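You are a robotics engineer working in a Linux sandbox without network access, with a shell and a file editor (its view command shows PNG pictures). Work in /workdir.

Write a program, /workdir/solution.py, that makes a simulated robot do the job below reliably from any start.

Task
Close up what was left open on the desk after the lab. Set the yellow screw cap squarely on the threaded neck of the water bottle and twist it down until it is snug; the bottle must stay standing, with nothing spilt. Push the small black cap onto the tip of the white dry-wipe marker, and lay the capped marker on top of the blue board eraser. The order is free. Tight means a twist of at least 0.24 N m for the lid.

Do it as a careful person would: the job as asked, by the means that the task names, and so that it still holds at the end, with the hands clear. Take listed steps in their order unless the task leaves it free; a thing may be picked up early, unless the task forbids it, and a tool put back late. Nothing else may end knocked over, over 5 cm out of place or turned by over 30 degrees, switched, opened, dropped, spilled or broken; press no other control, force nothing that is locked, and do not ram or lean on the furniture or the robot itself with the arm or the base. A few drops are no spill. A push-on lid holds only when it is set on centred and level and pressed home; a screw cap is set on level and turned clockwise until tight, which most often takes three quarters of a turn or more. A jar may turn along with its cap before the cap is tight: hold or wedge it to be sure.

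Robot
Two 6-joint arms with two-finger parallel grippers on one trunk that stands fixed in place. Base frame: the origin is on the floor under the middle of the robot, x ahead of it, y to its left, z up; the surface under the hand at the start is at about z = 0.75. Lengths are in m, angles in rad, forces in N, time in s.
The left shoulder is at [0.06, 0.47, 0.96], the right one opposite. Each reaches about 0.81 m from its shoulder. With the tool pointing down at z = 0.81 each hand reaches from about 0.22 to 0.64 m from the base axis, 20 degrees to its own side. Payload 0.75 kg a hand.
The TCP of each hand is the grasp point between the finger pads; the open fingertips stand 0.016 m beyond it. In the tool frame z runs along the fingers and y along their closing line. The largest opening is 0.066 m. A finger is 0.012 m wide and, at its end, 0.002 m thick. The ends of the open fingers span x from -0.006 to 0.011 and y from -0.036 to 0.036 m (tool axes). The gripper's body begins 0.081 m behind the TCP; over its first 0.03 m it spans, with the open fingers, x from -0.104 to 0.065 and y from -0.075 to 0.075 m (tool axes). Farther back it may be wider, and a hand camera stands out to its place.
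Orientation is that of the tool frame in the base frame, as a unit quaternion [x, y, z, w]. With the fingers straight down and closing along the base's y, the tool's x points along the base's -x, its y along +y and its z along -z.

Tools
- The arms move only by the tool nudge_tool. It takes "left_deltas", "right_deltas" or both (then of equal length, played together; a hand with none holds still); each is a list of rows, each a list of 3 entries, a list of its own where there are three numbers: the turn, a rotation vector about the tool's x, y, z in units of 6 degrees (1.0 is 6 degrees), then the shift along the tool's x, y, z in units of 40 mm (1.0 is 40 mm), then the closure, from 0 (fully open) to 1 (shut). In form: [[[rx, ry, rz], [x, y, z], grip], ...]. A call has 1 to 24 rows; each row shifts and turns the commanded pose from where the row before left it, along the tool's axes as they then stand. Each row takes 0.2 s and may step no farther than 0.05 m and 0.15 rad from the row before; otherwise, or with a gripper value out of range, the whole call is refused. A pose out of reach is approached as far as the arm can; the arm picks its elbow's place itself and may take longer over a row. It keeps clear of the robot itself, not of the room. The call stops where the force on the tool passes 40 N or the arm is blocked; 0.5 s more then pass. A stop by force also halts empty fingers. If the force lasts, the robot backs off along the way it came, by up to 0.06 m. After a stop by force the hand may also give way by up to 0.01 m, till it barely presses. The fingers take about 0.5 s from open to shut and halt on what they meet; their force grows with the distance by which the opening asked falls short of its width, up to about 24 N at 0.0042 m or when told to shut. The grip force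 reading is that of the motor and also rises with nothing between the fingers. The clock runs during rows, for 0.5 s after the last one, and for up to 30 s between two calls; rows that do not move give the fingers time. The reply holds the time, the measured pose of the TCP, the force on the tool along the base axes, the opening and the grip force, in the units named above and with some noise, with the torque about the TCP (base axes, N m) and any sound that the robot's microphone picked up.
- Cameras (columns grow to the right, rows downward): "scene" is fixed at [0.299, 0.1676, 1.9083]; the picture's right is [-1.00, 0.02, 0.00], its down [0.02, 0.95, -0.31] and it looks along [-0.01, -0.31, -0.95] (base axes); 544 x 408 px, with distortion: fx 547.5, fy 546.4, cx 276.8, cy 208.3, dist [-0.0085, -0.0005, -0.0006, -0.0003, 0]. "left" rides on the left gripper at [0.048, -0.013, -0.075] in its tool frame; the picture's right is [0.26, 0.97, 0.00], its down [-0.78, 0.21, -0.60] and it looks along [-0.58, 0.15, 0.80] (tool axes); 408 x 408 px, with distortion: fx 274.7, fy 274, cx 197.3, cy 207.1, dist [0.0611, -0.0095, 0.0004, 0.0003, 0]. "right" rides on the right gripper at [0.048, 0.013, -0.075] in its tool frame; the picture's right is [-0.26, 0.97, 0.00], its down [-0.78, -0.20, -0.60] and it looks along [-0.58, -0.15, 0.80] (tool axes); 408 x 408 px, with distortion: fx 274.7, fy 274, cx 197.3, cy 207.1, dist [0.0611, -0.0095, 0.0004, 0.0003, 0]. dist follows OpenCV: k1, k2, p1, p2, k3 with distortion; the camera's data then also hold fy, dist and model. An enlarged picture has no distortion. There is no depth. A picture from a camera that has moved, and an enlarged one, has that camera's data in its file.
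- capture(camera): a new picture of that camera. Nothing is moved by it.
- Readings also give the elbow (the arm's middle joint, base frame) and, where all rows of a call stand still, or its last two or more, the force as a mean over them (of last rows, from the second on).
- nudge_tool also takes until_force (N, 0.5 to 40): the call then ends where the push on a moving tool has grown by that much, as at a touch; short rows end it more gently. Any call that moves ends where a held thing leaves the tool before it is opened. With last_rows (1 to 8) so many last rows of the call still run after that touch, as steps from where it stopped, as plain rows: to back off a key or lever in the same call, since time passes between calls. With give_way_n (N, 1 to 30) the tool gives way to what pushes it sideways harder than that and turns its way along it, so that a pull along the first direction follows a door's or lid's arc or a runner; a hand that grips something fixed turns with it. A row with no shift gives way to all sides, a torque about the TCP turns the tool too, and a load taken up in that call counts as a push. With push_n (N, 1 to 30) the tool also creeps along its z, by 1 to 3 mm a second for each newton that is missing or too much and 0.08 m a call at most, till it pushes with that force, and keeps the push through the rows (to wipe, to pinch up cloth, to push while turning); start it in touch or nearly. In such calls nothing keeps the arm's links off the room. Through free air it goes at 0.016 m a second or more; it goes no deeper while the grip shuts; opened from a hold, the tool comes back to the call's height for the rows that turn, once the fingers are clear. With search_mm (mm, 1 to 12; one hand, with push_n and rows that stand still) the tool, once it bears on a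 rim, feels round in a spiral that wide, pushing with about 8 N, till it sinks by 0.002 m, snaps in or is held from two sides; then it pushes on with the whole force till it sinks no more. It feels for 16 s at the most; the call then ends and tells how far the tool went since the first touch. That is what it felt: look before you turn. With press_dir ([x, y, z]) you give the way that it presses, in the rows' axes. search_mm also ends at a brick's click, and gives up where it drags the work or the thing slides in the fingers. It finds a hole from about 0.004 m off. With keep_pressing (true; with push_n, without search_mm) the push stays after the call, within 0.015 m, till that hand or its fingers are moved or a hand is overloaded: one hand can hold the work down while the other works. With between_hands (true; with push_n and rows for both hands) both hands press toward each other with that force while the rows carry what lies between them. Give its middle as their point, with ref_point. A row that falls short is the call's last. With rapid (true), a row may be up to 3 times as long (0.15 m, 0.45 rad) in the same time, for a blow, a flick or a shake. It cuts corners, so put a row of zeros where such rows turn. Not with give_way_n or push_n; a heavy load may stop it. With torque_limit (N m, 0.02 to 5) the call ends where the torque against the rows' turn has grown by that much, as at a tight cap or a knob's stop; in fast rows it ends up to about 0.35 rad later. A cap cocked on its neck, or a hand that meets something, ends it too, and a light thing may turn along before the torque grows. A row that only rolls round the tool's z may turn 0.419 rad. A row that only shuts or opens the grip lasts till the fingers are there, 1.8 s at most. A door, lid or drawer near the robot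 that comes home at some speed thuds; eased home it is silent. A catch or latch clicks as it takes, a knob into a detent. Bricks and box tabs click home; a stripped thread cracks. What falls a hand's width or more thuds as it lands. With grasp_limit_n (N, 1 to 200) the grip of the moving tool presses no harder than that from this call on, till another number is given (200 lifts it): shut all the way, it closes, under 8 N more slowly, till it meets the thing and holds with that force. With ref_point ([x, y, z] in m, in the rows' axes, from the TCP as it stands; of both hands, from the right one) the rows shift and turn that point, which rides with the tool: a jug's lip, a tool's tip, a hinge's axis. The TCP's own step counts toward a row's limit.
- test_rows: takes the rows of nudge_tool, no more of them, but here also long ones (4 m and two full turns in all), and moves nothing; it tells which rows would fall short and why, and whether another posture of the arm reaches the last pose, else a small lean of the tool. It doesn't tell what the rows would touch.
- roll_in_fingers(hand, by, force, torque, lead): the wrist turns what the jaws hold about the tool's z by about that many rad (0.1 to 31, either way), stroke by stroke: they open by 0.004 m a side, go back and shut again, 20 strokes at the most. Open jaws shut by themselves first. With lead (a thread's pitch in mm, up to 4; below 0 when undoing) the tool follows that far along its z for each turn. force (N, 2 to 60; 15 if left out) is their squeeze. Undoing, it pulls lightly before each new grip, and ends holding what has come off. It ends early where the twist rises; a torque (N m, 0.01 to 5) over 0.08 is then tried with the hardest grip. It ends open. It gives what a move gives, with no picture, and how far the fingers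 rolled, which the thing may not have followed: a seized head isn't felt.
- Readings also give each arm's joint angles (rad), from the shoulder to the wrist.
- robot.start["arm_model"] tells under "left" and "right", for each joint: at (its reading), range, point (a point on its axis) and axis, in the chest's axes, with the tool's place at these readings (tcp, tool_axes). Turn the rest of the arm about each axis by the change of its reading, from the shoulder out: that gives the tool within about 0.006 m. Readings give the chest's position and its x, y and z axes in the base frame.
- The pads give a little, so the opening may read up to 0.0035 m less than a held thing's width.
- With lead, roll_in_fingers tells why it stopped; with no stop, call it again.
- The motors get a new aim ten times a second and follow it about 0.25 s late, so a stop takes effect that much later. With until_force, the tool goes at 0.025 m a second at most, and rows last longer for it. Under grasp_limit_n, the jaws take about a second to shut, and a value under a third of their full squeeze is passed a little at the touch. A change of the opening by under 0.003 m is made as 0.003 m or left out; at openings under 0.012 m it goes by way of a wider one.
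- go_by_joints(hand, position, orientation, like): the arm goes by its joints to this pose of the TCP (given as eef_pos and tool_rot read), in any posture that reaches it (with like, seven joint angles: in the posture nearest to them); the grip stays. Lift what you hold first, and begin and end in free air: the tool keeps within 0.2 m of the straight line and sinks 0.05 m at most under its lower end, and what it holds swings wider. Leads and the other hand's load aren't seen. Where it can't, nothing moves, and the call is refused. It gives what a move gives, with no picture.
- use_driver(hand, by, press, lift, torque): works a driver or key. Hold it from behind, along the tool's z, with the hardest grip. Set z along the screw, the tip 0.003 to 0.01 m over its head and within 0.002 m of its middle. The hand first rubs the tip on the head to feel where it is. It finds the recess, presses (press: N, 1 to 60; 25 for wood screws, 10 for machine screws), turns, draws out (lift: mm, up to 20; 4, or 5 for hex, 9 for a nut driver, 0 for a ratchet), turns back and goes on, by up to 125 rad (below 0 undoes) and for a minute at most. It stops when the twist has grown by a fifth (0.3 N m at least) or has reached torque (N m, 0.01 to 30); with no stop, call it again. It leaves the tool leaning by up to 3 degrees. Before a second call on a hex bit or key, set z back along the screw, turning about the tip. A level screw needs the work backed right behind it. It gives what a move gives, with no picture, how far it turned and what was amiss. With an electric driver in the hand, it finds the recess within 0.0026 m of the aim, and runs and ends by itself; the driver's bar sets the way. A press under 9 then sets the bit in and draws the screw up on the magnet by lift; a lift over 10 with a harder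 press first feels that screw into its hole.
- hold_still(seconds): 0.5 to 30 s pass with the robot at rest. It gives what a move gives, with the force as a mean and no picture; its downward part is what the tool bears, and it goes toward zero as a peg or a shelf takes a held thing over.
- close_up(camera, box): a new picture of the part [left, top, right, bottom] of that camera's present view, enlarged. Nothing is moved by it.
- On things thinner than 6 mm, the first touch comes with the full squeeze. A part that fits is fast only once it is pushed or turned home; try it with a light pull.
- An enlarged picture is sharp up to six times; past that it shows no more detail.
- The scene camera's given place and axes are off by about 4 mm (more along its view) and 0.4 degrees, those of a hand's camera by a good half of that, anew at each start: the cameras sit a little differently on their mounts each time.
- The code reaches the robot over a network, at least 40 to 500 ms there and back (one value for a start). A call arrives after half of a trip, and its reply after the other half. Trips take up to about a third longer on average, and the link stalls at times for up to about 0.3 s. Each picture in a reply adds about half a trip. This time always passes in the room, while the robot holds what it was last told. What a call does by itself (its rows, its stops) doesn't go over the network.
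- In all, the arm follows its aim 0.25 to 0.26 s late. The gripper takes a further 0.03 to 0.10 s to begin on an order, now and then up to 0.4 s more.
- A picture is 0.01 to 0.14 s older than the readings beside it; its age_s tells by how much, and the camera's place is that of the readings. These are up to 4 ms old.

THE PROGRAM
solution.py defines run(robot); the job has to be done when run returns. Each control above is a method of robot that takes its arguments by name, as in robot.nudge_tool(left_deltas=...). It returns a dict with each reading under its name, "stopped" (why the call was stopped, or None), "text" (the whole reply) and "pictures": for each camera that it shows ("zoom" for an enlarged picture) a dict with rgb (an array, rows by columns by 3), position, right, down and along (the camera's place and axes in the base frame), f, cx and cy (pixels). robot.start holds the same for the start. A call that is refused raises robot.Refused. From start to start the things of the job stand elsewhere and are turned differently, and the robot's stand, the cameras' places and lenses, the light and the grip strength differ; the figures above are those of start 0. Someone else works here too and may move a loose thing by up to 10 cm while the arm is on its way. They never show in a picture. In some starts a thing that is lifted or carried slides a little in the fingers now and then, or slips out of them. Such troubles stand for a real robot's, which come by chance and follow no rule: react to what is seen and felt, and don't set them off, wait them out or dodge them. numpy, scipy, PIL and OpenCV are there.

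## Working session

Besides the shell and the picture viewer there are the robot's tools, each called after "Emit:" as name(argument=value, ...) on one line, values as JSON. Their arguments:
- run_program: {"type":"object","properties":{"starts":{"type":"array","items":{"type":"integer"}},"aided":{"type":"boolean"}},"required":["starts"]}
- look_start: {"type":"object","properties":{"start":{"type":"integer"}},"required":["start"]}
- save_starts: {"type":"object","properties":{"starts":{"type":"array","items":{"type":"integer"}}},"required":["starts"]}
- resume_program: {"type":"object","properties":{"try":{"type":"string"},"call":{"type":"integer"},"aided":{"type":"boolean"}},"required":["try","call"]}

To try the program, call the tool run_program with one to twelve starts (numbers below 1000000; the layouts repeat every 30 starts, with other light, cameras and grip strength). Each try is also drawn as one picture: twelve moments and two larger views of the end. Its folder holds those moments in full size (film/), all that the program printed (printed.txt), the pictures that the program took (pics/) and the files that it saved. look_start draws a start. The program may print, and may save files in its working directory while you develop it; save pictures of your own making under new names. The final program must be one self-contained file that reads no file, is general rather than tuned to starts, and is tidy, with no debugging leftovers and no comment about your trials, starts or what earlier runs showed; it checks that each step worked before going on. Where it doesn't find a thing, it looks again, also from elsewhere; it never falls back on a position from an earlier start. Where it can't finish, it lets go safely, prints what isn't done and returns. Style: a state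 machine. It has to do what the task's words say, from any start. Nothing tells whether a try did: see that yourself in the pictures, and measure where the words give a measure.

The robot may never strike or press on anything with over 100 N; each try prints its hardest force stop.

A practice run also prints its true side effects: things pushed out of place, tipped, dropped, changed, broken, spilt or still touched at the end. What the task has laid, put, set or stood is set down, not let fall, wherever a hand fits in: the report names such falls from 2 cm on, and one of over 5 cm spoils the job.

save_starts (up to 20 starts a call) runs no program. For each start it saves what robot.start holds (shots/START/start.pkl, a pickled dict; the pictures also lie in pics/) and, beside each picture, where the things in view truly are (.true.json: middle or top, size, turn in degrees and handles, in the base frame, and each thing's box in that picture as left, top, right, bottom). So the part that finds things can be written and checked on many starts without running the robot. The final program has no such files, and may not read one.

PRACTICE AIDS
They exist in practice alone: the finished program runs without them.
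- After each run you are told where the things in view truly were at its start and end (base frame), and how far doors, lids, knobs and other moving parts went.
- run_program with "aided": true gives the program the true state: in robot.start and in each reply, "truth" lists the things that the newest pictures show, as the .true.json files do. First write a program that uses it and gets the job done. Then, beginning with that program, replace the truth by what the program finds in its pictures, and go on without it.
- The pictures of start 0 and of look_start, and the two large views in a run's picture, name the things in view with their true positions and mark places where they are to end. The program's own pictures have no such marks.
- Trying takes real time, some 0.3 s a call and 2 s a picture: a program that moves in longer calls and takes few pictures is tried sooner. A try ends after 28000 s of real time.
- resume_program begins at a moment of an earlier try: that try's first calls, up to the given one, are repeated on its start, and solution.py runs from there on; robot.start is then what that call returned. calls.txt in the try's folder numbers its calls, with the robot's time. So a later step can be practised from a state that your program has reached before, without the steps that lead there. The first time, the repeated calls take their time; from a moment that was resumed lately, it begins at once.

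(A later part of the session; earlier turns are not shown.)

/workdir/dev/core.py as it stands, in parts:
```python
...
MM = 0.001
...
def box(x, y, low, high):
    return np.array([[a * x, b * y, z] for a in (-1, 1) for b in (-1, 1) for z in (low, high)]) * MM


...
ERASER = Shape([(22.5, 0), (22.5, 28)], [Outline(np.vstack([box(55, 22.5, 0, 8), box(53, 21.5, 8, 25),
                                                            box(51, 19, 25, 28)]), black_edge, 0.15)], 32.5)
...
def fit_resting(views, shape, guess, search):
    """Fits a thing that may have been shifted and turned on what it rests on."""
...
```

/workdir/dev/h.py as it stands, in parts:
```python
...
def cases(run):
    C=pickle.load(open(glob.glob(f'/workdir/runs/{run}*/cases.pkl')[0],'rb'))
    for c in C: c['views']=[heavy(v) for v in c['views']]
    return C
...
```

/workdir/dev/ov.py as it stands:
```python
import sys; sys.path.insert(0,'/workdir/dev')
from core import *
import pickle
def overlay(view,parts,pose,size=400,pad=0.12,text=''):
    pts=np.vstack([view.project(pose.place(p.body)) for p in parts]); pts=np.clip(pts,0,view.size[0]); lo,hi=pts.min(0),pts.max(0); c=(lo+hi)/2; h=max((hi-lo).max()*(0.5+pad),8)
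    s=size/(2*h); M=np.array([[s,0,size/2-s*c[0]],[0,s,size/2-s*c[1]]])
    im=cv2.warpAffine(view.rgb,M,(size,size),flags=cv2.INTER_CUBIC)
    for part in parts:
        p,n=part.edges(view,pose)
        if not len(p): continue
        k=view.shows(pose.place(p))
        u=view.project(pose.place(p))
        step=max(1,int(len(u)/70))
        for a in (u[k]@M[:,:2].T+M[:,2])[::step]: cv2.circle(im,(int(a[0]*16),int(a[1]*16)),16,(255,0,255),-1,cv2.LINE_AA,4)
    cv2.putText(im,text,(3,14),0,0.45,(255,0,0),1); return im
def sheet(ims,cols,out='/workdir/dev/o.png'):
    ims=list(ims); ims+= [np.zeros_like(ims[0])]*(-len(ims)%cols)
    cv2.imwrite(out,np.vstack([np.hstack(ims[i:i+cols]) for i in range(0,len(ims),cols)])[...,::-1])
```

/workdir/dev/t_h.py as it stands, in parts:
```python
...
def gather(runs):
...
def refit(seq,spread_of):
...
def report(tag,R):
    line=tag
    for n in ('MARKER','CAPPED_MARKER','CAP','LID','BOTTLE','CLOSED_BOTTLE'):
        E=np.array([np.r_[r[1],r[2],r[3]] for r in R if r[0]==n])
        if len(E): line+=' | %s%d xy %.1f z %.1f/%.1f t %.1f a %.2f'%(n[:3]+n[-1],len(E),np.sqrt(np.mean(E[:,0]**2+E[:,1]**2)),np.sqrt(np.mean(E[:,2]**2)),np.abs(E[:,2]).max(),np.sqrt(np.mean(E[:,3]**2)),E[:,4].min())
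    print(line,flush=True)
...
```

```bash
cd /workdir; cat src/g_states.py; cat dev/h.py dev/build.sh dev/sub.py dev/show.py
```

```text
# ------------------------------------------------------------- state machine

LID_HOLD, CAP_HOLD, NECK_HOLD = top_hold(3 * MM), top_hold(12 * MM), top_hold(0.193)
TURNING_HOLD = top_hold(LID_SEAT + 3 * MM)
PRESS_HOLD, PRESS_OPENING = top_hold(CAPPED_MARKER.length), 8 * MM
STEADY_HOLD = hold(98 * DEG, 0.152, 2 * MM)
LEVEL_HOLDS = side_holds(MARKER, (90, 75, 105, 65, 115, 57, 123, -90, -75, -105, -65, -115, -57, -123), (0.062, 0.04))
RAISING_HOLDS = side_holds(MARKER, (-135, -130, -125), (0.046,))
LOWERING_HOLDS = side_holds(MARKER, (125, 130, 135), (0.058,))
BETWEEN_HANDS = np.array([0.38, -0.14])
WRIST_UNWOUND, WRIST_WOUND = -2.7, 2.8
SNUG, TIGHT = 0.3, 0.48
MOST_SETBACKS, MOST_STEPS = 12, 150


def first_possible(options):
    for state, planner in options:
        plan = planner()
        if plan:
            return state, plan
    return None


class Job(Hands):
    """Each state does one step and gives the next state; `decide` picks it from what is known."""

    def __init__(self, robot):
        super().__init__(robot)
        self.plan = self.home = self.clip = None
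        self.capped = self.tight = self.inspected = False
        self.turned, self.setbacks = 0.0, 0

    def step(self, state):
        try:
            return state()
        except (Setback, self.robot.Refused) as trouble:
            print(f"{state.__name__}: {trouble}")
            self.setbacks += 1
            for arm in (self.right, self.left):
                if isinstance(trouble, self.robot.Refused):
                    arm.reset_command()
            if state == self.finish:
                return None
            return self.recover if self.setbacks <= MOST_SETBACKS else self.finish

    # What is done, and what can be done next

    def marker_is_laid(self):
        if not self.capped or self.marker.pose is None or self.eraser.pose is None or self.marker.upright:
            return False
        x, y, z = np.abs(self.eraser.pose.local(self.marker.middle))
        return x < 0.03 and y < 0.015 and z > ERASER.length

    def bottle_is_home(self):
        return self.bottle.pose is not None and np.linalg.norm(self.bottle.pose.p - self.home.p) < 0.04

    def left_to_do(self):
        parts = {"the marker's cap is not pressed home": self.capped,
                 "the marker does not lie on the eraser": self.marker_is_laid(),
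                 "the bottle's cap is not tight": self.tight,
                 "the bottle is not back in its place": self.home is None or self.bottle_is_home()}
        return [text for text, done in parts.items() if not done]

    def within_reach(self, spots):
        return [spot for spot in spots if 0.3 < np.linalg.norm(flat(spot - self.right.shoulder)) < 0.53]

    def cap_grasps(self):
        return self.room.grasps(self.right, self.cap, [CAP_HOLD],
                                allowed=lambda tool: self.clip is None or abs(tool.R[:, 1] @ self.clip) < 0.55)

    def closing_over(self, base, held, heights, roll=0.0):
        """The best closing line for holding a cap over its base, the wrist rolled about so far; or None."""
        arm, options = self.right, []
        for tool in tools_for(base.pose.moved(UP * heights[0]), held):
            with self.room.supposing(base, None):
                spare = min(self.room.clearance(arm, raised(tool, h - heights[0]), 0.048) for h in heights)
            if spare >= 0:
                options.append((min(spare, 0.015) - 0.01 * abs(joints_for(arm.shoulder, tool)[5] - roll), tool))
        return max(options, key=lambda option: option[0])[1].R[:, 1] if options else None

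    def closing_over_marker(self):
        return self.closing_over(self.marker, CAP_HOLD, (CAP_SEAT, NIB_TOP + 0.03))

    def closing_over_bottle(self):
        return self.closing_over(self.bottle, LID_HOLD, (LID_SEAT, NECK_TOP + 0.03), WRIST_UNWOUND)

    def cap_is_free(self):
        return self.cap.pose is None or bool(self.cap_grasps())

    def lid_is_free(self):
        return self.lid.pose is None or bool(self.room.grasps(self.right, self.lid, [LID_HOLD]))

    def lid_can_be_freed(self):
        with self.room.supposing(self.bottle, None):
            return self.lid_is_free()

    def can_be_capped(self):
        return self.closing_over_marker() is not None and self.cap_is_free()

    def plan_standing(self):
        marker = self.marker
        grasps = [] if marker.upright else self.room.grasps(self.right, marker, RAISING_HOLDS)
        spots = self.within_reach(self.room.spots(marker, 0.05, 0.12, marker.middle)) if grasps else []
        return self.room.transfer(self.right, marker, grasps, [standing(MARKER, spot) for spot in spots[:60:2]],
                                  then=self.can_be_capped)

    def plan_laying(self, then):
        marker = self.marker
        grasps = self.room.grasps(self.right, marker, LOWERING_HOLDS if marker.upright else LEVEL_HOLDS)
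        spots = self.within_reach(self.room.spots(marker, 0.07, 0.12, marker.middle))
        goals = [lying(marker.shape, spot, a) for spot in spots[:42:3] for a in np.arange(0, 2 * np.pi, np.pi / 8)]
        return self.room.transfer(self.right, marker, grasps, goals, then=then)

    def places_on_eraser(self):
        """Poses along the eraser's top: in its middle, or aside and rolled so that the hand leans that way."""
        eraser = self.eraser.pose
        poses = [lying(CAPPED_MARKER, eraser.p, azimuth(way * eraser.R[:, 0]), DESK_Z + ERASER.length) for way in (1, -1)]
        return [pose @ Pose([side * aside * MM, 0, 0], rot_z(-side * roll * DEG))
                for aside, roll in ((0, 0), (4, 0), (7, 0), (7, 8), (7, 15), (7, 22))
                for pose in poses for side in ((1, -1) if aside else (1,))]

    def eraser_is_free(self):
        for goal in self.places_on_eraser():
            if any(self.room.ease(self.right, self.marker, held, tool, self.eraser) is not None
                   for held in LEVEL_HOLDS for tool in tools_for(goal, held)):
                with self.room.supposing(self.marker, goal):
                    if self.lid_can_be_freed():
                        return True
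        return False

    def plan_onto_eraser(self):
        grasps = self.room.grasps(self.right, self.marker, LOWERING_HOLDS if self.marker.upright else LEVEL_HOLDS)
        return self.room.transfer(self.right, self.marker, grasps, self.places_on_eraser(), self.eraser,
                                  self.lid_can_be_freed)

    def plan_bottle(self, spots, then=None):
        bottle = self.bottle
        return self.room.transfer(self.right, bottle, self.room.grasps(self.right, bottle, [NECK_HOLD]),
                                  [standing(bottle.shape, spot) for spot in spots], then=then)

    def steadying_grasp(self):
        """A hold of the left hand on the bottle that lets the right hand fetch and turn the screw cap."""
        room, found = self.room, None
        room.other_arm = None
        for grasp in room.grasps(self.left, self.bottle, [STEADY_HOLD])[:3]:
            if min(room.clearance(self.left, backed(grasp.tool, d), FULL_OPENING) for d in (0.07, 0.1)) > 0:
                room.mind(self.left, grasp.tool)
                if self.lid_is_free() and self.closing_over_bottle() is not None:
                    found = grasp
                    break
        room.mind(self.left, self.left.pose)
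        return found

    def marker_step(self):
        """The next state of the marker's job with its plan, or None where there is no room for it."""
        with self.room.supposing(self.marker, None):
            if not (self.eraser_is_free() if self.capped else self.cap_is_free()):
                return None
        if self.capped:
            return first_possible([(self.lay_on_eraser, self.plan_onto_eraser),
                                   (self.lay_down, lambda: self.plan_laying(self.plan_onto_eraser))])
        return first_possible([(self.press_cap if self.cap.pose is None else self.set_cap_on,
                                lambda: self.marker.upright and self.can_be_capped()),
                               (self.stand_up, self.plan_standing),
                               (self.lay_down, lambda: self.plan_laying(self.plan_standing))])

    def bottle_step(self):
        """The next state of the bottle's job with its plan, or None."""
        if self.tight:
            spots = [self.home.p + d * heading(a) for d in (0, 0.015, 0.03) for a in np.arange(6 if d else 1)]
            return first_possible([(self.shift_bottle, lambda: self.plan_bottle(spots))])
        spots = self.room.spots(self.bottle, 0.05, 0.06, BETWEEN_HANDS)
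        return first_possible([(self.steady_bottle, self.steadying_grasp),
                               (self.shift_bottle, lambda: self.plan_bottle(spots[:120], self.steadying_grasp))])

    def room_making_step(self):
        """Sets the bottle aside where it is in the way of the marker's job."""
        spots = self.room.spots(self.bottle, 0.05, 0.06, self.bottle.middle)
        return first_possible([(self.shift_bottle, lambda: self.plan_bottle(spots[:200:4], self.marker_step))])

    # States

    def start(self):
        self.left.move(LEFT_ASIDE, 0.04)
        self.travel(self.right, RIGHT_ASIDE)
        self.map_desk()
        return self.survey

    def survey(self):
        self.look_around()
        self.capped &= self.marker.shape is CAPPED_MARKER
        self.tight &= self.bottle.shape is CLOSED_BOTTLE
        self.clip = None
        self.inspected = True
        return self.decide

    def decide(self):
        if not self.left_to_do():
            return self.finish if self.inspected else self.survey
        missing, planners = self.missing(), []
        if not self.marker_is_laid() and not {self.marker, self.cap, self.eraser} & set(missing):
            planners = [self.marker_step] + [self.room_making_step] * (self.bottle not in missing)
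        if not {self.bottle, self.lid} & set(missing) and not (self.tight and self.bottle_is_home()):
            planners.insert(1 if self.capped and not self.tight else len(planners), self.bottle_step)
        self.room.mind(self.left, self.left.pose)
        for planner in planners:
            self.room.patience = 1500
            step = planner()
            if step:
                self.inspected, (state, self.plan) = False, step
                return state
        raise Setback(f"the {missing[0].name} was not found" if missing else "there is no room to go on")

    def carry_out(self):
        thing, grasp, goal, tool, support = self.plan
        self.take(thing, grasp)
        self.put(goal, tool.R[:, 1], support)

    def lay_down(self):
        self.carry_out()
        self.examine(self.plan.thing)
        return self.decide

    def stand_up(self):
        self.carry_out()
        self.examine(self.plan.thing)
        return self.decide

    def set_cap_on(self):
        arm, marker = self.right, self.marker
        self.clip = clip_direction(self.examine(self.cap), self.cap.pose)
        closing, grasps, arm.heard = self.closing_over_marker(), self.cap_grasps(), ""
        if not grasps:
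            return self.decide
        self.take(self.cap, grasps[0])
        if self.grip_width > 2 * CAP.radius + 0.3 * MM:
            raise Setback("the fingers hold the marker cap by its clip")
        self.mate(marker, closing, NIB_TOP, NOSE_TOP)
        arm.dip(self.height_over(marker) - CAP_SEAT + MM)
        arm.bear(tool_for(marker.pose, self.held, closing), 0)
        marker.shape = CAPPED_MARKER
        self.let_go()
        return self.press_cap

    def press_cap(self):
        """Presses on the cap's top with the fingertips, harder and harder until it snaps home."""
        arm, marker = self.right, self.marker
        if np.linalg.norm(flat(arm.pose.p - marker.pose.p)) > 0.015:
            self.travel(arm, backed(tool_for(marker.pose, PRESS_HOLD, self.closing_over_marker())))
        self.sight(marker)
        arm.grip(PRESS_OPENING)
        tool = tool_for(marker.pose, PRESS_HOLD, arm.pose.R[:, 1])
        arm.hover(tool, 4 * MM, 0.7 * MM)
        arm.dip(arm.pose.p[2] - tool.p[2] + MM)
        for push in range(3, 34, 3):
            arm.bear(tool, push)
            self.capped = "snap" in arm.heard
            if self.capped or arm.pose.p[2] < tool.p[2] - 6 * MM:
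                break
        for share in (0.5, 0):
            arm.bear(tool, share * push)
        arm.move(raised(tool, 0.03), 0.008)
        arm.grip(FULL_OPENING)
        self.sight(marker)
        if not self.capped:
            raise Setback("the marker cap did not snap home")
        return self.decide

    def lay_on_eraser(self):
        self.carry_out()
        self.sight(self.marker, self.eraser)
        return self.decide

    def shift_bottle(self):
        self.home = self.home or self.bottle.pose
        self.carry_out()
        self.sight(self.bottle)
        return self.decide

    def steady_bottle(self):
        arm, grasp = self.left, self.plan
        self.examine(self.bottle)
        self.home = self.home or self.bottle.pose
        for distance, height in ((0.1, 0.08), (0.1, 0), (BACK_OFF, 0)):
            tool = tool_for(self.bottle.pose, grasp.held, grasp.tool.R[:, 1])
            self.travel(arm, raised(backed(tool, distance), height))
            arm.look()
        if not arm.sightings:
            raise Setback("the left hand's camera did not find the desk")
        self.sight(self.bottle)
        self.close_on(arm, self.bottle, grasp)
        self.sight(self.bottle)
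        self.room.mind(arm, arm.pose)
        return self.set_lid_on if self.bottle.shape is BOTTLE else self.grip_lid

    def set_lid_on(self):
        closing, grasps = self.closing_over_bottle(), self.room.grasps(self.right, self.lid, [LID_HOLD])
        if closing is None or not grasps:
            raise Setback("there is no room to set the screw cap on")
        self.take(self.lid, grasps[0])
        self.mate(self.bottle, closing, NECK_TOP, NECK_TOP)
        self.bottle.shape, self.turned, self.carried = CLOSED_BOTTLE, 0.0, None
        return self.screw_lid

    def grip_lid(self):
        """Takes the screw cap on the bottle anew, with the wrist turned back."""
        arm, bottle, closing = self.right, self.bottle, self.closing_over_bottle()
        if closing is None:
            raise Setback("there is no room to turn the screw cap")
        grasp = Grasp(TURNING_HOLD, tool_for(bottle.pose, TURNING_HOLD, closing), 0)
        arm.grip(opening_for(LID, LID_HOLD))
        self.travel(arm, backed(grasp.tool))
        self.sight(bottle)
        self.close_on(arm, bottle, grasp)
        self.held, self.grip_width = centred(arm.pose.inverse() @ bottle.pose.moved(UP * LID_SEAT)), arm.opening
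        return self.screw_lid

    def turn_lid(self, angle, push=0):
        """Turns the screw cap clockwise about the bottle's axis."""
        arm = self.right
        closing = rot_z(-angle - arm.command[5] + arm.q[5]) @ arm.pose.R[:, 1]
        arm.bear(tool_for(self.bottle.pose.moved(UP * LID_SEAT), self.held, closing), push)
        self.turned += angle
        if not self.still_holds():
            raise Setback("the fingers have lost the screw cap")

    def screw_lid(self):
        """Turns in wide steps while the cap runs down and in small ones as the twist rises."""
        arm, last, twist, snug_since = self.right, 0.0, 0.0, None
        while twist < TIGHT and (snug_since is None or self.turned < snug_since + 60 * DEG):
            if arm.q[5] > WRIST_WOUND:
                self.release_lid()
                return self.grip_lid
            if self.turned > 720 * DEG:
                return self.lift_lid_off
            self.turn_lid(2.5 * DEG if twist > 0.15 or last > 0.2 else 10 * DEG, 3 if self.turned < 50 * DEG else 0)
            last, twist = arm.twist, (last + arm.twist) / 2
            snug_since = (snug_since or self.turned) if twist > SNUG else None
        if self.turned < 120 * DEG and self.height_over(self.bottle) > LID_SEAT + 2.5 * MM:
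            return self.lift_lid_off
        self.tight = True
        arm.relax()
        self.release_bottle()
        self.release_lid()
        self.sight(self.bottle)
        self.park_left()
        return self.decide

    def lift_lid_off(self):
        """Turns a screw cap back that jams or does not take the thread, and lifts it for a new try."""
        arm = self.right
        while self.turned > 0 and arm.q[5] > WRIST_UNWOUND:
            self.turn_lid(-10 * DEG)
        self.bottle.shape, self.carried = BOTTLE, self.lid
        arm.move(raised(arm.pose, 0.025), 0.005)
        raise Setback("the screw cap did not run down its thread")

    def release_lid(self):
        self.right.relax()
        self.right.grip(opening_for(LID, LID_HOLD))
        self.right.move(backed(self.right.pose), 0.01)

    def release_bottle(self):
        arm = self.left
        if arm.closure > 0:
            arm.relax()
            arm.grip(FULL_OPENING)
            arm.move(backed(arm.pose, 0.06), 0.01)

    def park_left(self):
        if np.linalg.norm(self.left.pose.p - LEFT_ASIDE.p) > 0.05:
            self.travel(self.left, LEFT_ASIDE)

    def clear_hands(self):
        """Sets down what the right hand still holds, and lets go with both hands."""
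        arm = self.right
        if self.carried and self.still_holds():
            self.put_back()
        elif arm.closure == 1:
            self.carried, arm.weight = None, 0.0
            arm.relax()
            arm.grip(min(arm.opening + 0.016, FULL_OPENING))
            arm.move(backed(arm.pose, 0.03), 0.01)
        self.release_bottle()
        self.park_left()

    def recover(self):
        self.clear_hands()
        return self.survey if self.desk.wood.any() else self.start

    def finish(self):
        for text in self.left_to_do():
            print("Not done:", text)
        self.clear_hands()
        self.travel(self.right, LOOKOUTS[0][0])
        return None


def run(robot):
    job = Job(robot)
    state = job.start
    for _ in range(MOST_STEPS):
        state = job.step(state)
        if state is None:
            return
    job.step(job.finish)
import sys; sys.path.insert(0,'/workdir/dev')
import contextlib, traceback, time, pickle, os, glob
import core
from core import *
import ov
np.set_printoptions(precision=2,suppress=True,linewidth=220)
SHAPES={n:v for n,v in vars(core).items() if isinstance(v,Shape)}
class Rec:
    def __init__(s,robot,start=None,base=0):
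        s.r=robot; s.start=start or robot.start; s.log=[('start',{},s.start)]; s.Refused=robot.Refused; s.base=base; s.T={}; s.time=0
    def __getattr__(s,n):
        f=getattr(s.r,n)
        def g(**k):
            r=f(**k); s.log.append((n,k,r)); s.time=r.get('time',s.time)
            if 'truth' in r and r.get('pictures'): s.T={**s.T,**{t['name']:dict(t,call=s.n) for t in r['truth']}}
            x=extra(r) if n not in('close_up','capture') else []
            if x or r.get('stopped'): print('      !',s.n,r.get('stopped'),x)
            return r
        return g
    @property
    def n(s): return s.base+len(s.log)-1
    def save(s): pickle.dump(s.log,open('log.pkl','wb'))
def extra(r):
    return [l for l in r['text'].split('\n') if not l.startswith(('left_','right_','chest','time','left joints','right joints','stops so far'))]
class P(pickle.Pickler):
    def persistent_id(s,o):
        if isinstance(o,Rec): return 'robot'
        if isinstance(o,DeskMap): return 'desk'
        if isinstance(o,Shape): return next(n for n,v in SHAPES.items() if v is o)
def load(path,robot):
    desk=pickle.load(open(os.path.dirname(path)+'/desk.pkl','rb'))
    class U(pickle.Unpickler):
        def persistent_load(s,i): return robot if i=='robot' else desk if i=='desk' else SHAPES[i]
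    return U(open(path,'rb')).load()
def snapshot(job,state):
    r=job.robot
    if not os.path.exists('desk.pkl') and job.desk.wood.any(): pickle.dump(job.desk,open('desk.pkl','wb'))
    P(open(f'snap_{r.n}.pkl','wb')).dump((vars(job),state.__name__,r.start))
FITS=[]; CASES=[]
def light(v):
    w=copy.copy(v); w.hidden=np.packbits(v.hidden); return w
def heavy(w):
    v=copy.copy(w); v.hidden=np.unpackbits(w.hidden)[:w.size[0]*w.size[1]].reshape(w.size[::-1])>0; return v
def cases(run):
    C=pickle.load(open(glob.glob(f'/workdir/runs/{run}*/cases.pkl')[0],'rb'))
    for c in C: c['views']=[heavy(v) for v in c['views']]
    return C
def watch(robot):
    f0=core.fit_outline
    def fit(views,parts,pose_of,spread,search):
        f=f0(views,parts,pose_of,spread,search)
        if len(views)==1:
            FITS.append(ov.overlay(views[0],parts,f.pose,240,text=f'{robot.n} {f.in_sight:.2f} {f.agreed:.2f}'))
            fr=sys._getframe(1).f_locals
            if 'shape' in fr: CASES.append(dict(call=robot.n,kind=sys._getframe(1).f_code.co_name,shape=next(n for n,v in SHAPES.items() if v is fr['shape']),views=[light(v) for v in views],guess=pose_of(np.zeros(len(spread))),search=search,fit=f,tool=fr.get('tool'),truth=dict(robot.T)))
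            g=pose_of(np.zeros(len(spread))).gap_to(f.pose)
            print('      fit',robot.n,sys._getframe(1).f_code.co_name,g[:3]*1e3,g[3:]/DEG,'%.2f %.2f'%(f.in_sight,f.agreed))
        return f
    core.fit_outline=fit
    def wrapm(cls,name,after):
        f=getattr(cls,name)
        def g(s,*a,**k):
            n=robot.n; r=f(s,*a,**k); after(s,r,n,*a,**k); return r
        setattr(cls,name,g)
    def aft_settle(s,r,n,goal,*a,**k): show(s,goal,f'      settle {r} in {robot.n-n}')
    wrapm(Arm,'settle',aft_settle)
    wrapm(Arm,'hover',lambda s,r,n,goal,*a,**k: show(s,goal,f'      hover {r} in {robot.n-n}'))
    def aft_take(s,r,n,q,camera,cov):
        if not r: print('      rejected sighting')
    wrapm(Arm,'take_in',aft_take)
    l0=Arm.look
    def look(s,around=None,width=None):
        b=s.pose; v=l0(s,around,width)
        if around is None: g=b.gap_to(s.pose); print('      look',robot.n,s.side,v.located,g[:3]*1e3,g[3:]/DEG)
        return v
    Arm.look=look
    wrapm(Arm,'grip',lambda s,r,n,o,*a,**k: o==0 and print('      grip',robot.n,s.opening,s.reply[s.side+'_finger_force']))
def desc(arm,t):
    q=joints_for(arm.shoulder,t); return 'p%s lean%.0f az%.0f q%s'%(t.p.round(3).tolist(),angle_between(t.axis,-UP)/DEG,azimuth(t.axis)/DEG,q[2:].round(1))
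def show(A,goal=None,tag=''):
    r=A.reply; s=A.side
    e='' if goal is None else f"err {goal.gap_to(A.pose)[:3]*1e3} {goal.gap_to(A.pose)[3:]/DEG}"
    print(tag,A.robot.n,e,'F',r[s+'_force'],'T',r[s+'_wrist_torque'],'w',r[s+'_width'])
NAMES={'marker':'dry-wipe marker','marker cap':'marker cap','screw cap':'lid','bottle':'water bottle','eraser':'board eraser'}
def tr(robot,*names,cam=None):
    if cam: robot.capture(camera=cam)
    for n in names or NAMES:
        t=robot.T.get(NAMES[n])
        if t: print('      truth',n,t['centre'],'yaw',t['yaw'],'tilt',t['tilt'],t['foot_top_z'],'' if t['call']==robot.n else 'OLD')
def harness(cls=Job,resume=None,state=None,until=None,steps=45):
    def run(robot):
        robot=Rec(robot); t0=time.time()
        with open('out.txt','w',buffering=1) as f, contextlib.redirect_stdout(f):
            try:
                watch(robot)
                if resume:
                    d,name,robot.start=load('/workdir/runs/%s/snap_%d.pkl'%resume,robot); robot.base=resume[1]
                    job=cls.__new__(cls); vars(job).update(d); st=getattr(job,state or name)
                else: job=cls(robot); st=job.start
                for i in range(steps):
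                    if st is None: break
                    if st.__name__!='decide': print('==',st.__name__,'call',robot.n,'t',robot.time,'real %.0f'%(time.time()-t0)); snapshot(job,st)
                    if st.__name__==until: break
                    st=job.step(st)
                print('== end call',robot.n,'t',robot.time,'real %.0f'%(time.time()-t0))
            except Exception: traceback.print_exc(file=f)
            finally:
                robot.save(); pickle.dump(CASES,open('cases.pkl','wb'))
                for k in range(0,len(FITS),35): ov.sheet(FITS[k:k+35],7,f'fits{k//35}.png')
    return run
def short(P): return '%s tilt %.1f az %.0f'%(P.p*1e3,angle_between(P.axis,UP)/DEG,azimuth(P.axis)/DEG)
class Verbose(Job):
    def carry_out(self):
        print('  ',self.plan.thing.name,'pick',desc(self.right,self.plan.grasp.tool),'| put',desc(self.right,self.plan.tool))
        super().carry_out()
    def let_go(self):
        t=self.carried; super().let_go(); tr(self.robot,t.name,cam='right' if self.robot.T else None); t.pose and print('      believed',t.middle*1e3)
    def sight_in_hand(self):
        b=self.held; r=super().sight_in_hand(); m=UP*self.carried.shape.length/2
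        print('      in hand',r,'moved',(self.held.place(m)-b.place(m))*1e3,turn_of(self.held.R@b.R.T)/DEG,'middle',short(self.right.pose@self.held@Pose(m))); tr(self.robot,self.carried.name)
        return r
    def look_around(self):
        super().look_around()
        CASES.append(dict(call=self.robot.n,kind='survey',shape=None,views=[light(v) for v in self.views],truth=dict(self.robot.T),found={t.name:t.pose for t in self.room.things}))
        for t in self.room.things: print('      found',t.name,None if t.pose is None else short(t.pose@Pose(UP*t.shape.length/2)))
#!/bin/bash
cat /workdir/src/[a-z]_*.py > /workdir/dev/core.py
def sub(f,a,b,n=1):
    f='/workdir/src/'+{'a':'a_geometry','b':'b_vision','c':'c_arm','d':'d_things','e':'e_plan','f':'f_job','g':'g_states'}[f]+'.py' if len(f)==1 else f
    s=open(f).read(); assert s.count(a)>=1,(f,a)
    assert n==0 or s.count(a)==1,('many',f,a)
    open(f,'w').write(s.replace(a,b))
"""compact view of a run's out.txt: show.py RUN [level]"""
import sys,re,glob
for run in sys.argv[1].split(','):
  for d in sorted(glob.glob(f'/workdir/runs/{run}*')):
    lvl=int(sys.argv[2]) if len(sys.argv)>2 else 0
    lo,hi=(int(sys.argv[3]),int(sys.argv[4])) if len(sys.argv)>4 else (0,1e9)
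    L=open(d+'/out.txt').read().split('\n'); out=[]; call=0
    for l in L:
        m=re.match(r'== \w+ call (\d+)',l)
        if m: call=int(m[1])
        if not lo<=call<=hi: continue
        if lvl==0:
            if m: out.append(l.split()[1]+'@'+m[1])
            elif l and (not l.startswith(' ') or l.strip().startswith(('!','File'))): out.append('\n   ['+l.strip()+']')
        else:
            if lvl==1 and re.match(r'\s+(look \d+ \w+ True|settle True|hover True)',l): continue
            out.append(re.sub(r'\s+',' ',l.strip()).replace('[ ','[')+'\n')
    print('##',d.split('/')[-1],[l for l in L if l.startswith('== end')][-1:] ); print((' ' if lvl==0 else '').join(out))
```

```bash
cd /workdir; printf "import sys; sys.path.insert(0,'/workdir/dev')\nfrom h import *\nrun=harness(Verbose,steps=70)\n" > solution.py; cat dev/t_s.py dev/t_h.py dev/t_plan.py dev/fake.py; ls runs; python dev/t_s.py 020 2>&1 | head -60
```

```text
"""in-hand slides per run"""
import sys,glob,re
for run in sys.argv[1].split(','):
  for d in sorted(glob.glob(f'/workdir/runs/{run}*')):
    st='';out=[];first=True
    for l in open(d+'/out.txt'):
        m=re.match(r'== (\w+) call (\d+)',l)
        if m: st=m[1]+'@'+m[2]
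        if l.strip().startswith('grip'): first=True
        m=re.match(r'\s+in hand (\w+) moved \[(.*?)\] \[(.*?)\]',l)
        if m:
            v=[float(x) for x in m[2].split()]; r=[float(x) for x in m[3].split()]
            n=sum(x*x for x in v)**.5; a=sum(x*x for x in r)**.5
            if m[1]=='False': out.append(st+' UNSEEN')
            elif (not first and (n>1.2 or a>1.5)) or (first and (n>3.5 or a>5)): out.append('%s%s %s %s'%(st,' 1st' if first else '',[round(x,1) for x in v],[round(x) for x in r]))
            first=False
    print(d.split('/')[-1],'; '.join(out))
"""in-hand fits against the truth"""
from h import *
import core
TN={'MARKER':'dry-wipe marker','CAPPED_MARKER':'dry-wipe marker','CAP':'marker cap','LID':'lid','BOTTLE':'water bottle','CLOSED_BOTTLE':'water bottle','ERASER':'board eraser'}
MID={'MARKER':.0615,'CAPPED_MARKER':.0615,'CAP':.017,'LID':.0063,'BOTTLE':.1065,'CLOSED_BOTTLE':.1065,'ERASER':.014}
def gather(runs):
    S=[]
    for run in runs:
      for d in sorted(glob.glob(f'/workdir/runs/{run}*/cases.pkl')):
        C=cases(d.split('/')[-2]); A=[];B=[]
        for c in C:
            t=c['truth'].get(TN.get(c['shape']))
            c['t']=t if t and t['call']==c['call'] else None
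            if c['kind']=='fit_resting' and c['t'] and c['fit'].agreed>.55: A.append(np.r_[t['centre'][:2],1]); B.append((c['fit'].pose.place(UP*MID[c['shape']])-t['centre'])[:2])
        A,B=np.array(A),np.array(B); A[:,:2]-=[.4,-.2]
        M=np.linalg.solve(A.T@A+np.diag([1e-3,1e-3,0]),A.T@B)
        last=None; n=0
        for c in C:
            if c['kind']!='sight_in_hand': continue
            g=c['tool'].inverse()@c['guess']
            if last is None or min(np.abs(g.gap_to(l)).max() for l in last)>1e-6: S.append([]); n+=1
            last=(c['tool'].inverse()@c['fit'].pose,g)
            if c['t']: c['true']=np.array(c['t']['centre'])+np.r_[np.r_[np.array(c['t']['centre'][:2])-[.4,-.2],1]@M,0]
            c['run']=d.split('/')[-2]; S[-1].append(c)
    return S
def refit(seq,spread_of):
    held=seq[0]['tool'].inverse()@seq[0]['guess']; out=[]
    for c in seq:
        tool=c['tool']; shape=SHAPES[c['shape']]
        f=core.fit_outline(c['views'],shape.parts,lambda x: tool@Pose(PADS+x[:3],turn(x[3:]))@Pose(held.p-PADS,held.R),spread_of(c['shape']),5*MM)
        if f.holds(.25,.5): held=tool.inverse()@f.pose
        if c['t']:
            P=tool@held; tilt=angle_between(P.axis,UP)/DEG
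            out.append((c['shape'],(P.place(UP*MID[c['shape']])-c['true'])*1e3,tilt-c['t']['tilt'],f.agreed,c['run'],c['call']))
    return out
def spread(name): return np.r_[.002,.0007,.002,[1e-4]*3 if 'BOTTLE' in name else [.01,.06,.01]]
def report(tag,R):
    line=tag
    for n in ('MARKER','CAPPED_MARKER','CAP','LID','BOTTLE','CLOSED_BOTTLE'):
        E=np.array([np.r_[r[1],r[2],r[3]] for r in R if r[0]==n])
        if len(E): line+=' | %s%d xy %.1f z %.1f/%.1f t %.1f a %.2f'%(n[:3]+n[-1],len(E),np.sqrt(np.mean(E[:,0]**2+E[:,1]**2)),np.sqrt(np.mean(E[:,2]**2)),np.abs(E[:,2]).max(),np.sqrt(np.mean(E[:,3]**2)),E[:,4].min())
    print(line,flush=True)
if __name__=='__main__':
    S=gather(sys.argv[1].split(','))
    cnt={}; K=[]
    for s in S:
        k=(s[0]['run'],s[0]['shape']); cnt[k]=cnt.get(k,0)+1
        if cnt[k]<=2: K.append(s[:4])
    for sw,tr_ in ((1e-6,1),(.3,1),(.3,3),(.6,3),(.6,6),(1e-6,6)):
        core.SWELL=sw*MM; core.TRUST=tr_
        report(f'{sw} {tr_}',[r for s in K for r in refit(s,spread)])
from fake import *
import sys,os
def sim(s):
    J=fake_job(s); J.clip=heading(-45*DEG); J.left.q=joints_for(J.left.shoulder,LEFT_ASIDE); out=[]; T=time.time()
    for i in range(14):
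        t=time.time(); st=J.decide(); st=None if st.__name__ in ("survey","finish") else st; dt=time.time()-t
        if st is None: break
        n=st.__name__; p=J.plan; d=''
        if isinstance(p,Transfer):
            if p.thing is J.bottle: J.home=J.home or J.bottle.pose; d=str(p.goal.p[:2].round(2).tolist())
            p.thing.pose=p.goal
            if V: d+=desc(J,p.grasp.tool)+' -> '+desc(J,p.tool)+'\n'
        elif n=='set_cap_on': J.cap.pose=None; J.marker.shape=CAPPED_MARKER; J.capped=True
        elif n=='steady_bottle':
            J.home=J.home or J.bottle.pose; J.lid.pose=None; J.tight=True; J.bottle.shape=CLOSED_BOTTLE; d=desc(J,p.tool,J.left)[23:]
        out.append(n[:9]+d+('(%.0fs)'%dt if dt>2 else ''))
    ok=J.marker_is_laid() and J.tight and np.linalg.norm(J.bottle.pose.p-J.home.p)<0.04
    print(s,'OK' if ok else 'FAIL',' '.join(out),'%.0fs'%(time.time()-T),flush=True)
V=bool(os.environ.get("V"))
for s in [int(a) for a in sys.argv[1:]] or range(30): sim(s)
from core import *
import pickle,time
np.set_printoptions(precision=2,suppress=True,linewidth=200)
from lay import layouts
def fake_job(s):
    class R: start=pickle.load(open('/workdir/shots/0/start.pkl','rb'))
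    J=Job(R); T=layouts()[s]; sh=np.array([.035,-.035]) if s==5 else np.zeros(2)
    J.bottle.pose=standing(BOTTLE,T['water bottle']['centre']); J.eraser.pose=standing(ERASER,T['board eraser']['centre'],T['board eraser']['yaw']*DEG)
    J.lid.pose=standing(LID,sh+[.24,-.311]); J.cap.pose=standing(CAP,sh+[.383,-.128]); J.marker.pose=lying(MARKER,sh+[.541,-.073],45*DEG)
    P=Grid.points(0.75); x,y=P[:,0]-sh[0],P[:,1]-sh[1]
    bare=(x-y>0.365)&(x+y<0.67)&(P[:,0]>0.18)&(y>-0.5)&~((x-y>0.745)&(x+y<0.05)&(x+y>-0.165))&(np.hypot(x-.55,y+.48)>.07)
    J.room.bare=cv2.distanceTransform(bare.reshape(Grid.SIZE[::-1]).astype(np.uint8),cv2.DIST_L2,5)*Grid.CELL
    import core; core.clip_direction=lambda v,c:heading(-45*DEG)
    return J
def desc(J,t,arm=None):
    q=joints_for((arm or J.right).shoulder,t); return 'p%s lean%.0f az%.0f q%s'%(t.p.round(3).tolist(),angle_between(t.axis,-UP)/DEG,azimuth(t.axis)/DEG,q[2:].round(1))
003_start3
004_start3
004_start8
005_start37
006_start0
007_start0
008_start0
009_start0
010_start10
011_start10
012_start10
013_start11
013_start21
013_start22
013_start27
013_start28
013_start37
013_start4
013_start5
014_start0
015_start0
016_start0
017_start3
018_start3
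019_start0
019_start1
019_start2
020_start0
020_start1
020_start4
020_start5
020_start6
020_start7
021_start0
022_start0
023_start0
024_start0
024_start5
024_start6
025_start1
025_start11
025_start5
025_start6
020_start0 stand_up@49 1st [-2.4, -0.4, 2.6] [0, 2, 0]; stand_up@49 [-0.6, 0.0, 3.3] [0, 3, 0]; recover@167 [1.6, 0.1, -2.2] [0, -1, 0]; lay_on_eraser@192 [1.7, 0.1, -3.9] [0, 1, 0]; set_lid_on@285 [0.1, 0.0, 2.0] [0, -1, 0]
020_start1 stand_up@40 1st [-2.7, -0.4, 2.4] [0, 2, 0]; stand_up@40 [0.2, -0.6, 3.1] [0, 2, 1]; set_cap_on@69 [1.3, -0.2, -1.3] [1, 2, 0]; recover@186 [-1.6, -0.0, 3.2] [0, -1, 0]; recover@234 [0.4, -0.1, 1.8] [0, -1, 0]; recover@275 [0.5, -0.1, 3.2] [0, -2, 0]; recover@325 [2.1, 1.3, -2.9] [0, 0, 0]; recover@370 [-0.2, -0.1, 5.5] [0, -2, 0]; recover@419 [-0.5, -0.0, 3.4] [0, -1, 0]; recover@466 [1.6, 1.2, -3.3] [0, 0, 0]; recover@511 [-2.6, -0.8, 9.6] [0, -2, 0]
020_start4 stand_up@40 1st [-3.5, -0.4, 3.2] [0, 2, 0]
020_start5 stand_up@101 [1.7, 0.4, -1.0] [0, -2, 0]; lay_on_eraser@201 1st [3.7, 1.7, -5.4] [1, 2, 1]; recover@226 [-0.4, 0.0, 4.2] [0, -3, 0]; lay_on_eraser@249 [-3.2, -0.7, 4.4] [0, -1, 0]; shift_bottle@283 1st [-1.2, -0.4, 4.9] [0, 0, 0]; shift_bottle@283 [1.2, 0.2, 1.1] [0, 0, 0]; set_lid_on@329 [0.6, 0.2, 2.8] [0, 0, 0]
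020_start6 stand_up@52 [2.4, 0.4, -2.5] [0, -4, -1]; lay_on_eraser@146 1st [-2.1, -0.5, 3.5] [0, 0, 0]; lay_on_eraser@185 1st [-1.9, -0.6, 3.6] [0, 0, 0]; lay_on_eraser@225 1st [-2.3, -0.4, 3.8] [0, 0, 0]; lay_on_eraser@266 1st [-1.8, -0.4, 3.9] [0, 0, 0]; lay_on_eraser@305 1st [-1.9, -0.4, 3.4] [0, 0, 0]; lay_on_eraser@352 1st [-1.4, -0.4, 3.5] [0, 0, 0]; lay_on_eraser@390 1st [-2.1, -0.4, 3.6] [0, 0, 0]; lay_on_eraser@432 1st [-1.6, -0.4, 3.5] [0, -1, 0]; lay_on_eraser@473 1st [-1.4, -0.4, 4.5] [0, -1, 0]
020_start7 stand_up@48 1st [-3.0, -0.4, 3.4] [0, 2, 0]; stand_up@48 [2.3, 0.3, -2.3] [0, -4, 0]; lay_on_eraser@358 1st [-1.2, -0.3, 4.4] [0, 0, 0]
```

```bash
cd /workdir/dev; cat > t_h2.py <<'E'
from t_h import *
S=gather(['020','024','025'])
cnt={}; K=[]
for s in S:
    k=(s[0]['run'],s[0]['shape']); cnt[k]=cnt.get(k,0)+1
    if cnt[k]<=2: K.append(s[:4])
for sw,tr_ in ((.3,6),(.45,6),(.6,6),(.6,9)):
    core.SWELL=sw*MM; core.TRUST=tr_
    report(f'{sw} {tr_}',[r for s in K for r in refit(s,spread)])
E
time python t_h2.py; grep -h "in hand" -B2 ../runs/020_start{5,7}/out.txt | grep -A1 sight_in_hand | tail -40
```

```text
      in hand True moved [0.21 0.82 0.56] [ 0.08 -1.11  0.01] middle [ 371.68 -119.43  805.59] tilt 0.8 az 153
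--
      fit 250 sight_in_hand [-0.02 -0.    0.09] [ 0.01 -0.1  -0.01] 0.61 0.96
      in hand True moved [ 0.05  0.   -0.09] [ 0.01 -0.09  0.01] middle [ 372.7  -118.79  810.99] tilt 0.5 az 123
--
      fit 284 sight_in_hand [ 0.01  0.8  -0.68] [ 0.19 -1.02  0.  ] 0.60 0.97
      in hand True moved [0.08 0.8  0.68] [ 0.09 -1.04  0.  ] middle [ 372.04 -120.18  806.73] tilt 0.8 az 158
--
      fit 287 sight_in_hand [-0.01 -0.01  0.04] [-0.   -0.04 -0.  ] 0.60 0.97
      in hand True moved [ 0.02 -0.   -0.04] [ 0.02 -0.04  0.  ] middle [ 371.57 -118.91  811.92] tilt 0.4 az 87
--
      fit 322 sight_in_hand [-0.22  0.54 -0.77] [-0.02 -0.94  0.02] 0.58 0.97
      in hand True moved [0.33 0.66 0.77] [ 0.26 -0.9  -0.01] middle [ 371.31 -118.66  806.19] tilt 0.7 az 141
--
      fit 327 sight_in_hand [-0.01 -0.01 -0.02] [-0.04  0.07  0.01] 0.58 0.95
      in hand True moved [-0.01 -0.    0.02] [ 0.02  0.08 -0.01] middle [ 556.74 -301.2   901.73] tilt 0.1 az -79
--
      fit 372 sight_in_hand [ 3.16  0.69 -3.54] [ 0.3  -0.25 -0.01] 0.45 0.92
      in hand True moved [-1.24 -0.28  4.4 ] [0.17 0.25 0.25] middle [ 556.15 -301.26  860.32] tilt 0.8 az -96
--
      fit 382 sight_in_hand [-0.61 -0.2  -0.15] [-0.01  0.12  0.17] 0.45 0.98
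      in hand True moved [-0.34 -0.07  0.6 ] [-0.09 -0.12 -0.14] middle [ 417.74 -199.9   827.94] tilt 90.1 az 6
--
      fit 417 sight_in_hand [ 0.37  0.33 -2.29] [ 0. -0. -0.] 0.66 0.98
      in hand True moved [-0.49 -0.03  2.29] [ 0. -0.  0.] middle [ 249.7  -208.98  866.87] tilt 0.2 az 67
--
      fit 420 sight_in_hand [ 0.02  0.01 -0.09] [-0. -0.  0.] 0.66 0.98
      in hand True moved [-0.03 -0.01  0.09] [ 0. -0. -0.] middle [ 378.9  -112.61  868.14] tilt 0.1 az 67
--
      fit 482 sight_in_hand [0.25 0.03 0.07] [-0.05  1.2  -0.01] 0.72 1.00
      in hand True moved [ 0.38 -0.03 -0.07] [-0.04 -1.2   0.01] middle [ 233.95 -300.53  801.82] tilt 1.1 az -0
--
      fit 489 sight_in_hand [0.15 0.05 0.28] [-0.38  0.72 -0.03] 0.72 0.99
      in hand True moved [ 0.25  0.03 -0.28] [ 0.03 -0.82  0.03] middle [ 377.44 -114.    980.63] tilt 1.1 az 38
--
      fit 558 sight_in_hand [-0.04  0.08 -0.31] [ 0. -0. -0.] 0.59 0.86
      in hand True moved [-0.03  0.08  0.31] [-0. -0.  0.] middle [ 381.24 -117.29  870.89] tilt 0.5 az 51
--
      fit 563 sight_in_hand [-0.06 -0.05  0.06] [ 0. -0. -0.] 0.59 0.89
      in hand True moved [ 0.08  0.01 -0.06] [-0. -0.  0.] middle [ 249.64 -207.1   875.12] tilt 0.5 az -124Traceback (most recent call last):
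  File "/workdir/dev/t_h2.py", line 2, in <module>
    S=gather(['020','024','025'])
  File "/workdir/dev/t_h.py", line 15, in gather
    A,B=np.array(A),np.array(B); A[:,:2]-=[.4,-.2]
                                 ~^^^^^^
IndexError: too many indices for array: array is 1-dimensional, but 2 were indexed

real	0m1.318s
user	0m0.804s
sys	0m0.367s
```

```bash
cd /workdir/dev; sed -i "s/\['020','024','025'\]/['020']/" t_h2.py; time python t_h2.py
```

```text
0.3 6 | MARR24 xy 1.6 z 1.4/3.0 t 0.7 a 0.80 | CAPR22 xy 1.1 z 1.4/2.8 t 1.1 a 0.55 | CAPP14 xy 1.6 z 1.2/2.2 t 0.7 a 0.74 | LIDD6 xy 1.1 z 0.8/1.5 t 0.5 a 0.98 | BOTE5 xy 0.9 z 1.2/1.5 t 0.3 a 0.81 | CLOE6 xy 0.7 z 0.3/0.5 t 0.3 a 0.86
0.45 6 | MARR24 xy 1.6 z 1.4/2.9 t 0.7 a 0.84 | CAPR22 xy 1.0 z 1.3/3.1 t 1.1 a 0.55 | CAPP14 xy 1.5 z 1.1/2.2 t 0.6 a 0.75 | LIDD6 xy 1.2 z 0.9/1.7 t 0.5 a 0.98 | BOTE5 xy 0.9 z 1.1/1.4 t 0.3 a 0.81 | CLOE6 xy 0.7 z 0.3/0.5 t 0.3 a 0.87
0.6 6 | MARR24 xy 1.6 z 1.4/2.9 t 0.7 a 0.85 | CAPR22 xy 1.0 z 1.4/3.6 t 1.1 a 0.54 | CAPP14 xy 1.5 z 1.1/2.2 t 0.5 a 0.73 | LIDD6 xy 1.2 z 1.0/1.9 t 0.5 a 0.98 | BOTE5 xy 1.0 z 1.1/1.4 t 0.3 a 0.81 | CLOE6 xy 0.7 z 0.3/0.4 t 0.3 a 0.87
0.6 9 | MARR24 xy 1.3 z 1.0/3.0 t 0.8 a 0.77 | CAPR22 xy 1.1 z 1.3/3.5 t 1.0 a 0.52 | CAPP14 xy 1.5 z 1.0/2.0 t 0.5 a 0.73 | LIDD6 xy 1.2 z 1.1/2.0 t 0.3 a 0.97 | BOTE5 xy 0.9 z 1.2/2.1 t 0.3 a 0.80 | CLOE6 xy 0.7 z 0.3/0.5 t 0.3 a 0.86
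real	0m17.754s
user	0m17.684s
sys	0m0.128s
```

```bash
cd /workdir/dev; cat > t_er.py <<'E'
from h import *
import core
C=[c for d in sorted(glob.glob('/workdir/runs/020*/cases.pkl')) for c in cases(d.split('/')[-2])]
SV=[c for c in C if c['kind']=='survey'][::3]
E=[c for c in C if c['shape']=='ERASER' and c['fit'].in_sight>.2]
print(len(SV),len(E))
core.TRUST=6
V={'old':[box(55,22.5,0,8),box(53,21.5,8,25),box(51,19,25,28)],
 'a':[box(53,20.5,0,5),box(55,22.5,5,8),box(53,21.5,8,25),box(51,19,25,28)],
 'b':[box(53,20.5,0,5),box(55,22.5,6,25),box(52,19.5,25,28)],
 'c':[box(54,21.5,0,25),box(51,19,25,28)],
 'd':[box(53,20.5,0,5),box(54,22,5,25),box(52,20,25,28)],
 'e':[box(53.5,21,0,28)],
 'f':[box(53,20.5,0,5),box(55,22.5,5,22),box(51,18.5,25,28)],
 }
for n,b in V.items():
    ERASER.parts[0].body=np.vstack(b)
    a=[fit_resting(c['views'],ERASER,c['fit'].pose,5*MM).agreed for c in E]
    s=[fit_resting(c['views'],ERASER,c['found']['eraser'],5*MM).agreed for c in SV]
    print(n,np.array(a),np.mean(a).round(2),'|',np.mean(s).round(2),np.min(s).round(2))
ERASER.parts[0].body=np.vstack(V['old'])
ov.sheet([ov.overlay(c['views'][0],ERASER.parts,c['fit'].pose,400) for c in E[:6]],3,'o.png')
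E
python t_er.py
```

```text
17 12
old [1.   0.56 1.   0.56 1.   1.   1.   0.59 1.   0.59 0.98 0.57] 0.82 | 0.88 0.66
a [0.98 0.84 1.   0.81 1.   0.98 0.98 0.59 0.98 0.55 0.98 0.9 ] 0.88 | 0.87 0.66
b [1.   0.57 0.98 0.58 1.   0.98 0.98 0.57 0.98 0.55 0.98 0.57] 0.81 | 0.71 0.57
c [0.98 0.84 0.98 0.88 0.98 0.98 0.98 0.71 0.96 0.78 0.98 0.88] 0.91 | 0.85 0.65
d [0.96 0.84 0.98 0.79 0.98 0.98 0.98 0.59 0.98 0.57 0.98 0.9 ] 0.88 | 0.79 0.64
e [0.98 0.78 0.98 0.78 0.98 0.98 0.98 0.61 0.98 0.63 0.98 0.64] 0.86 | 0.8 0.6
f [0.96 0.91 0.98 0.89 0.98 0.98 0.98 0.78 0.98 0.72 0.98 0.91] 0.92 | 0.8 0.62
```

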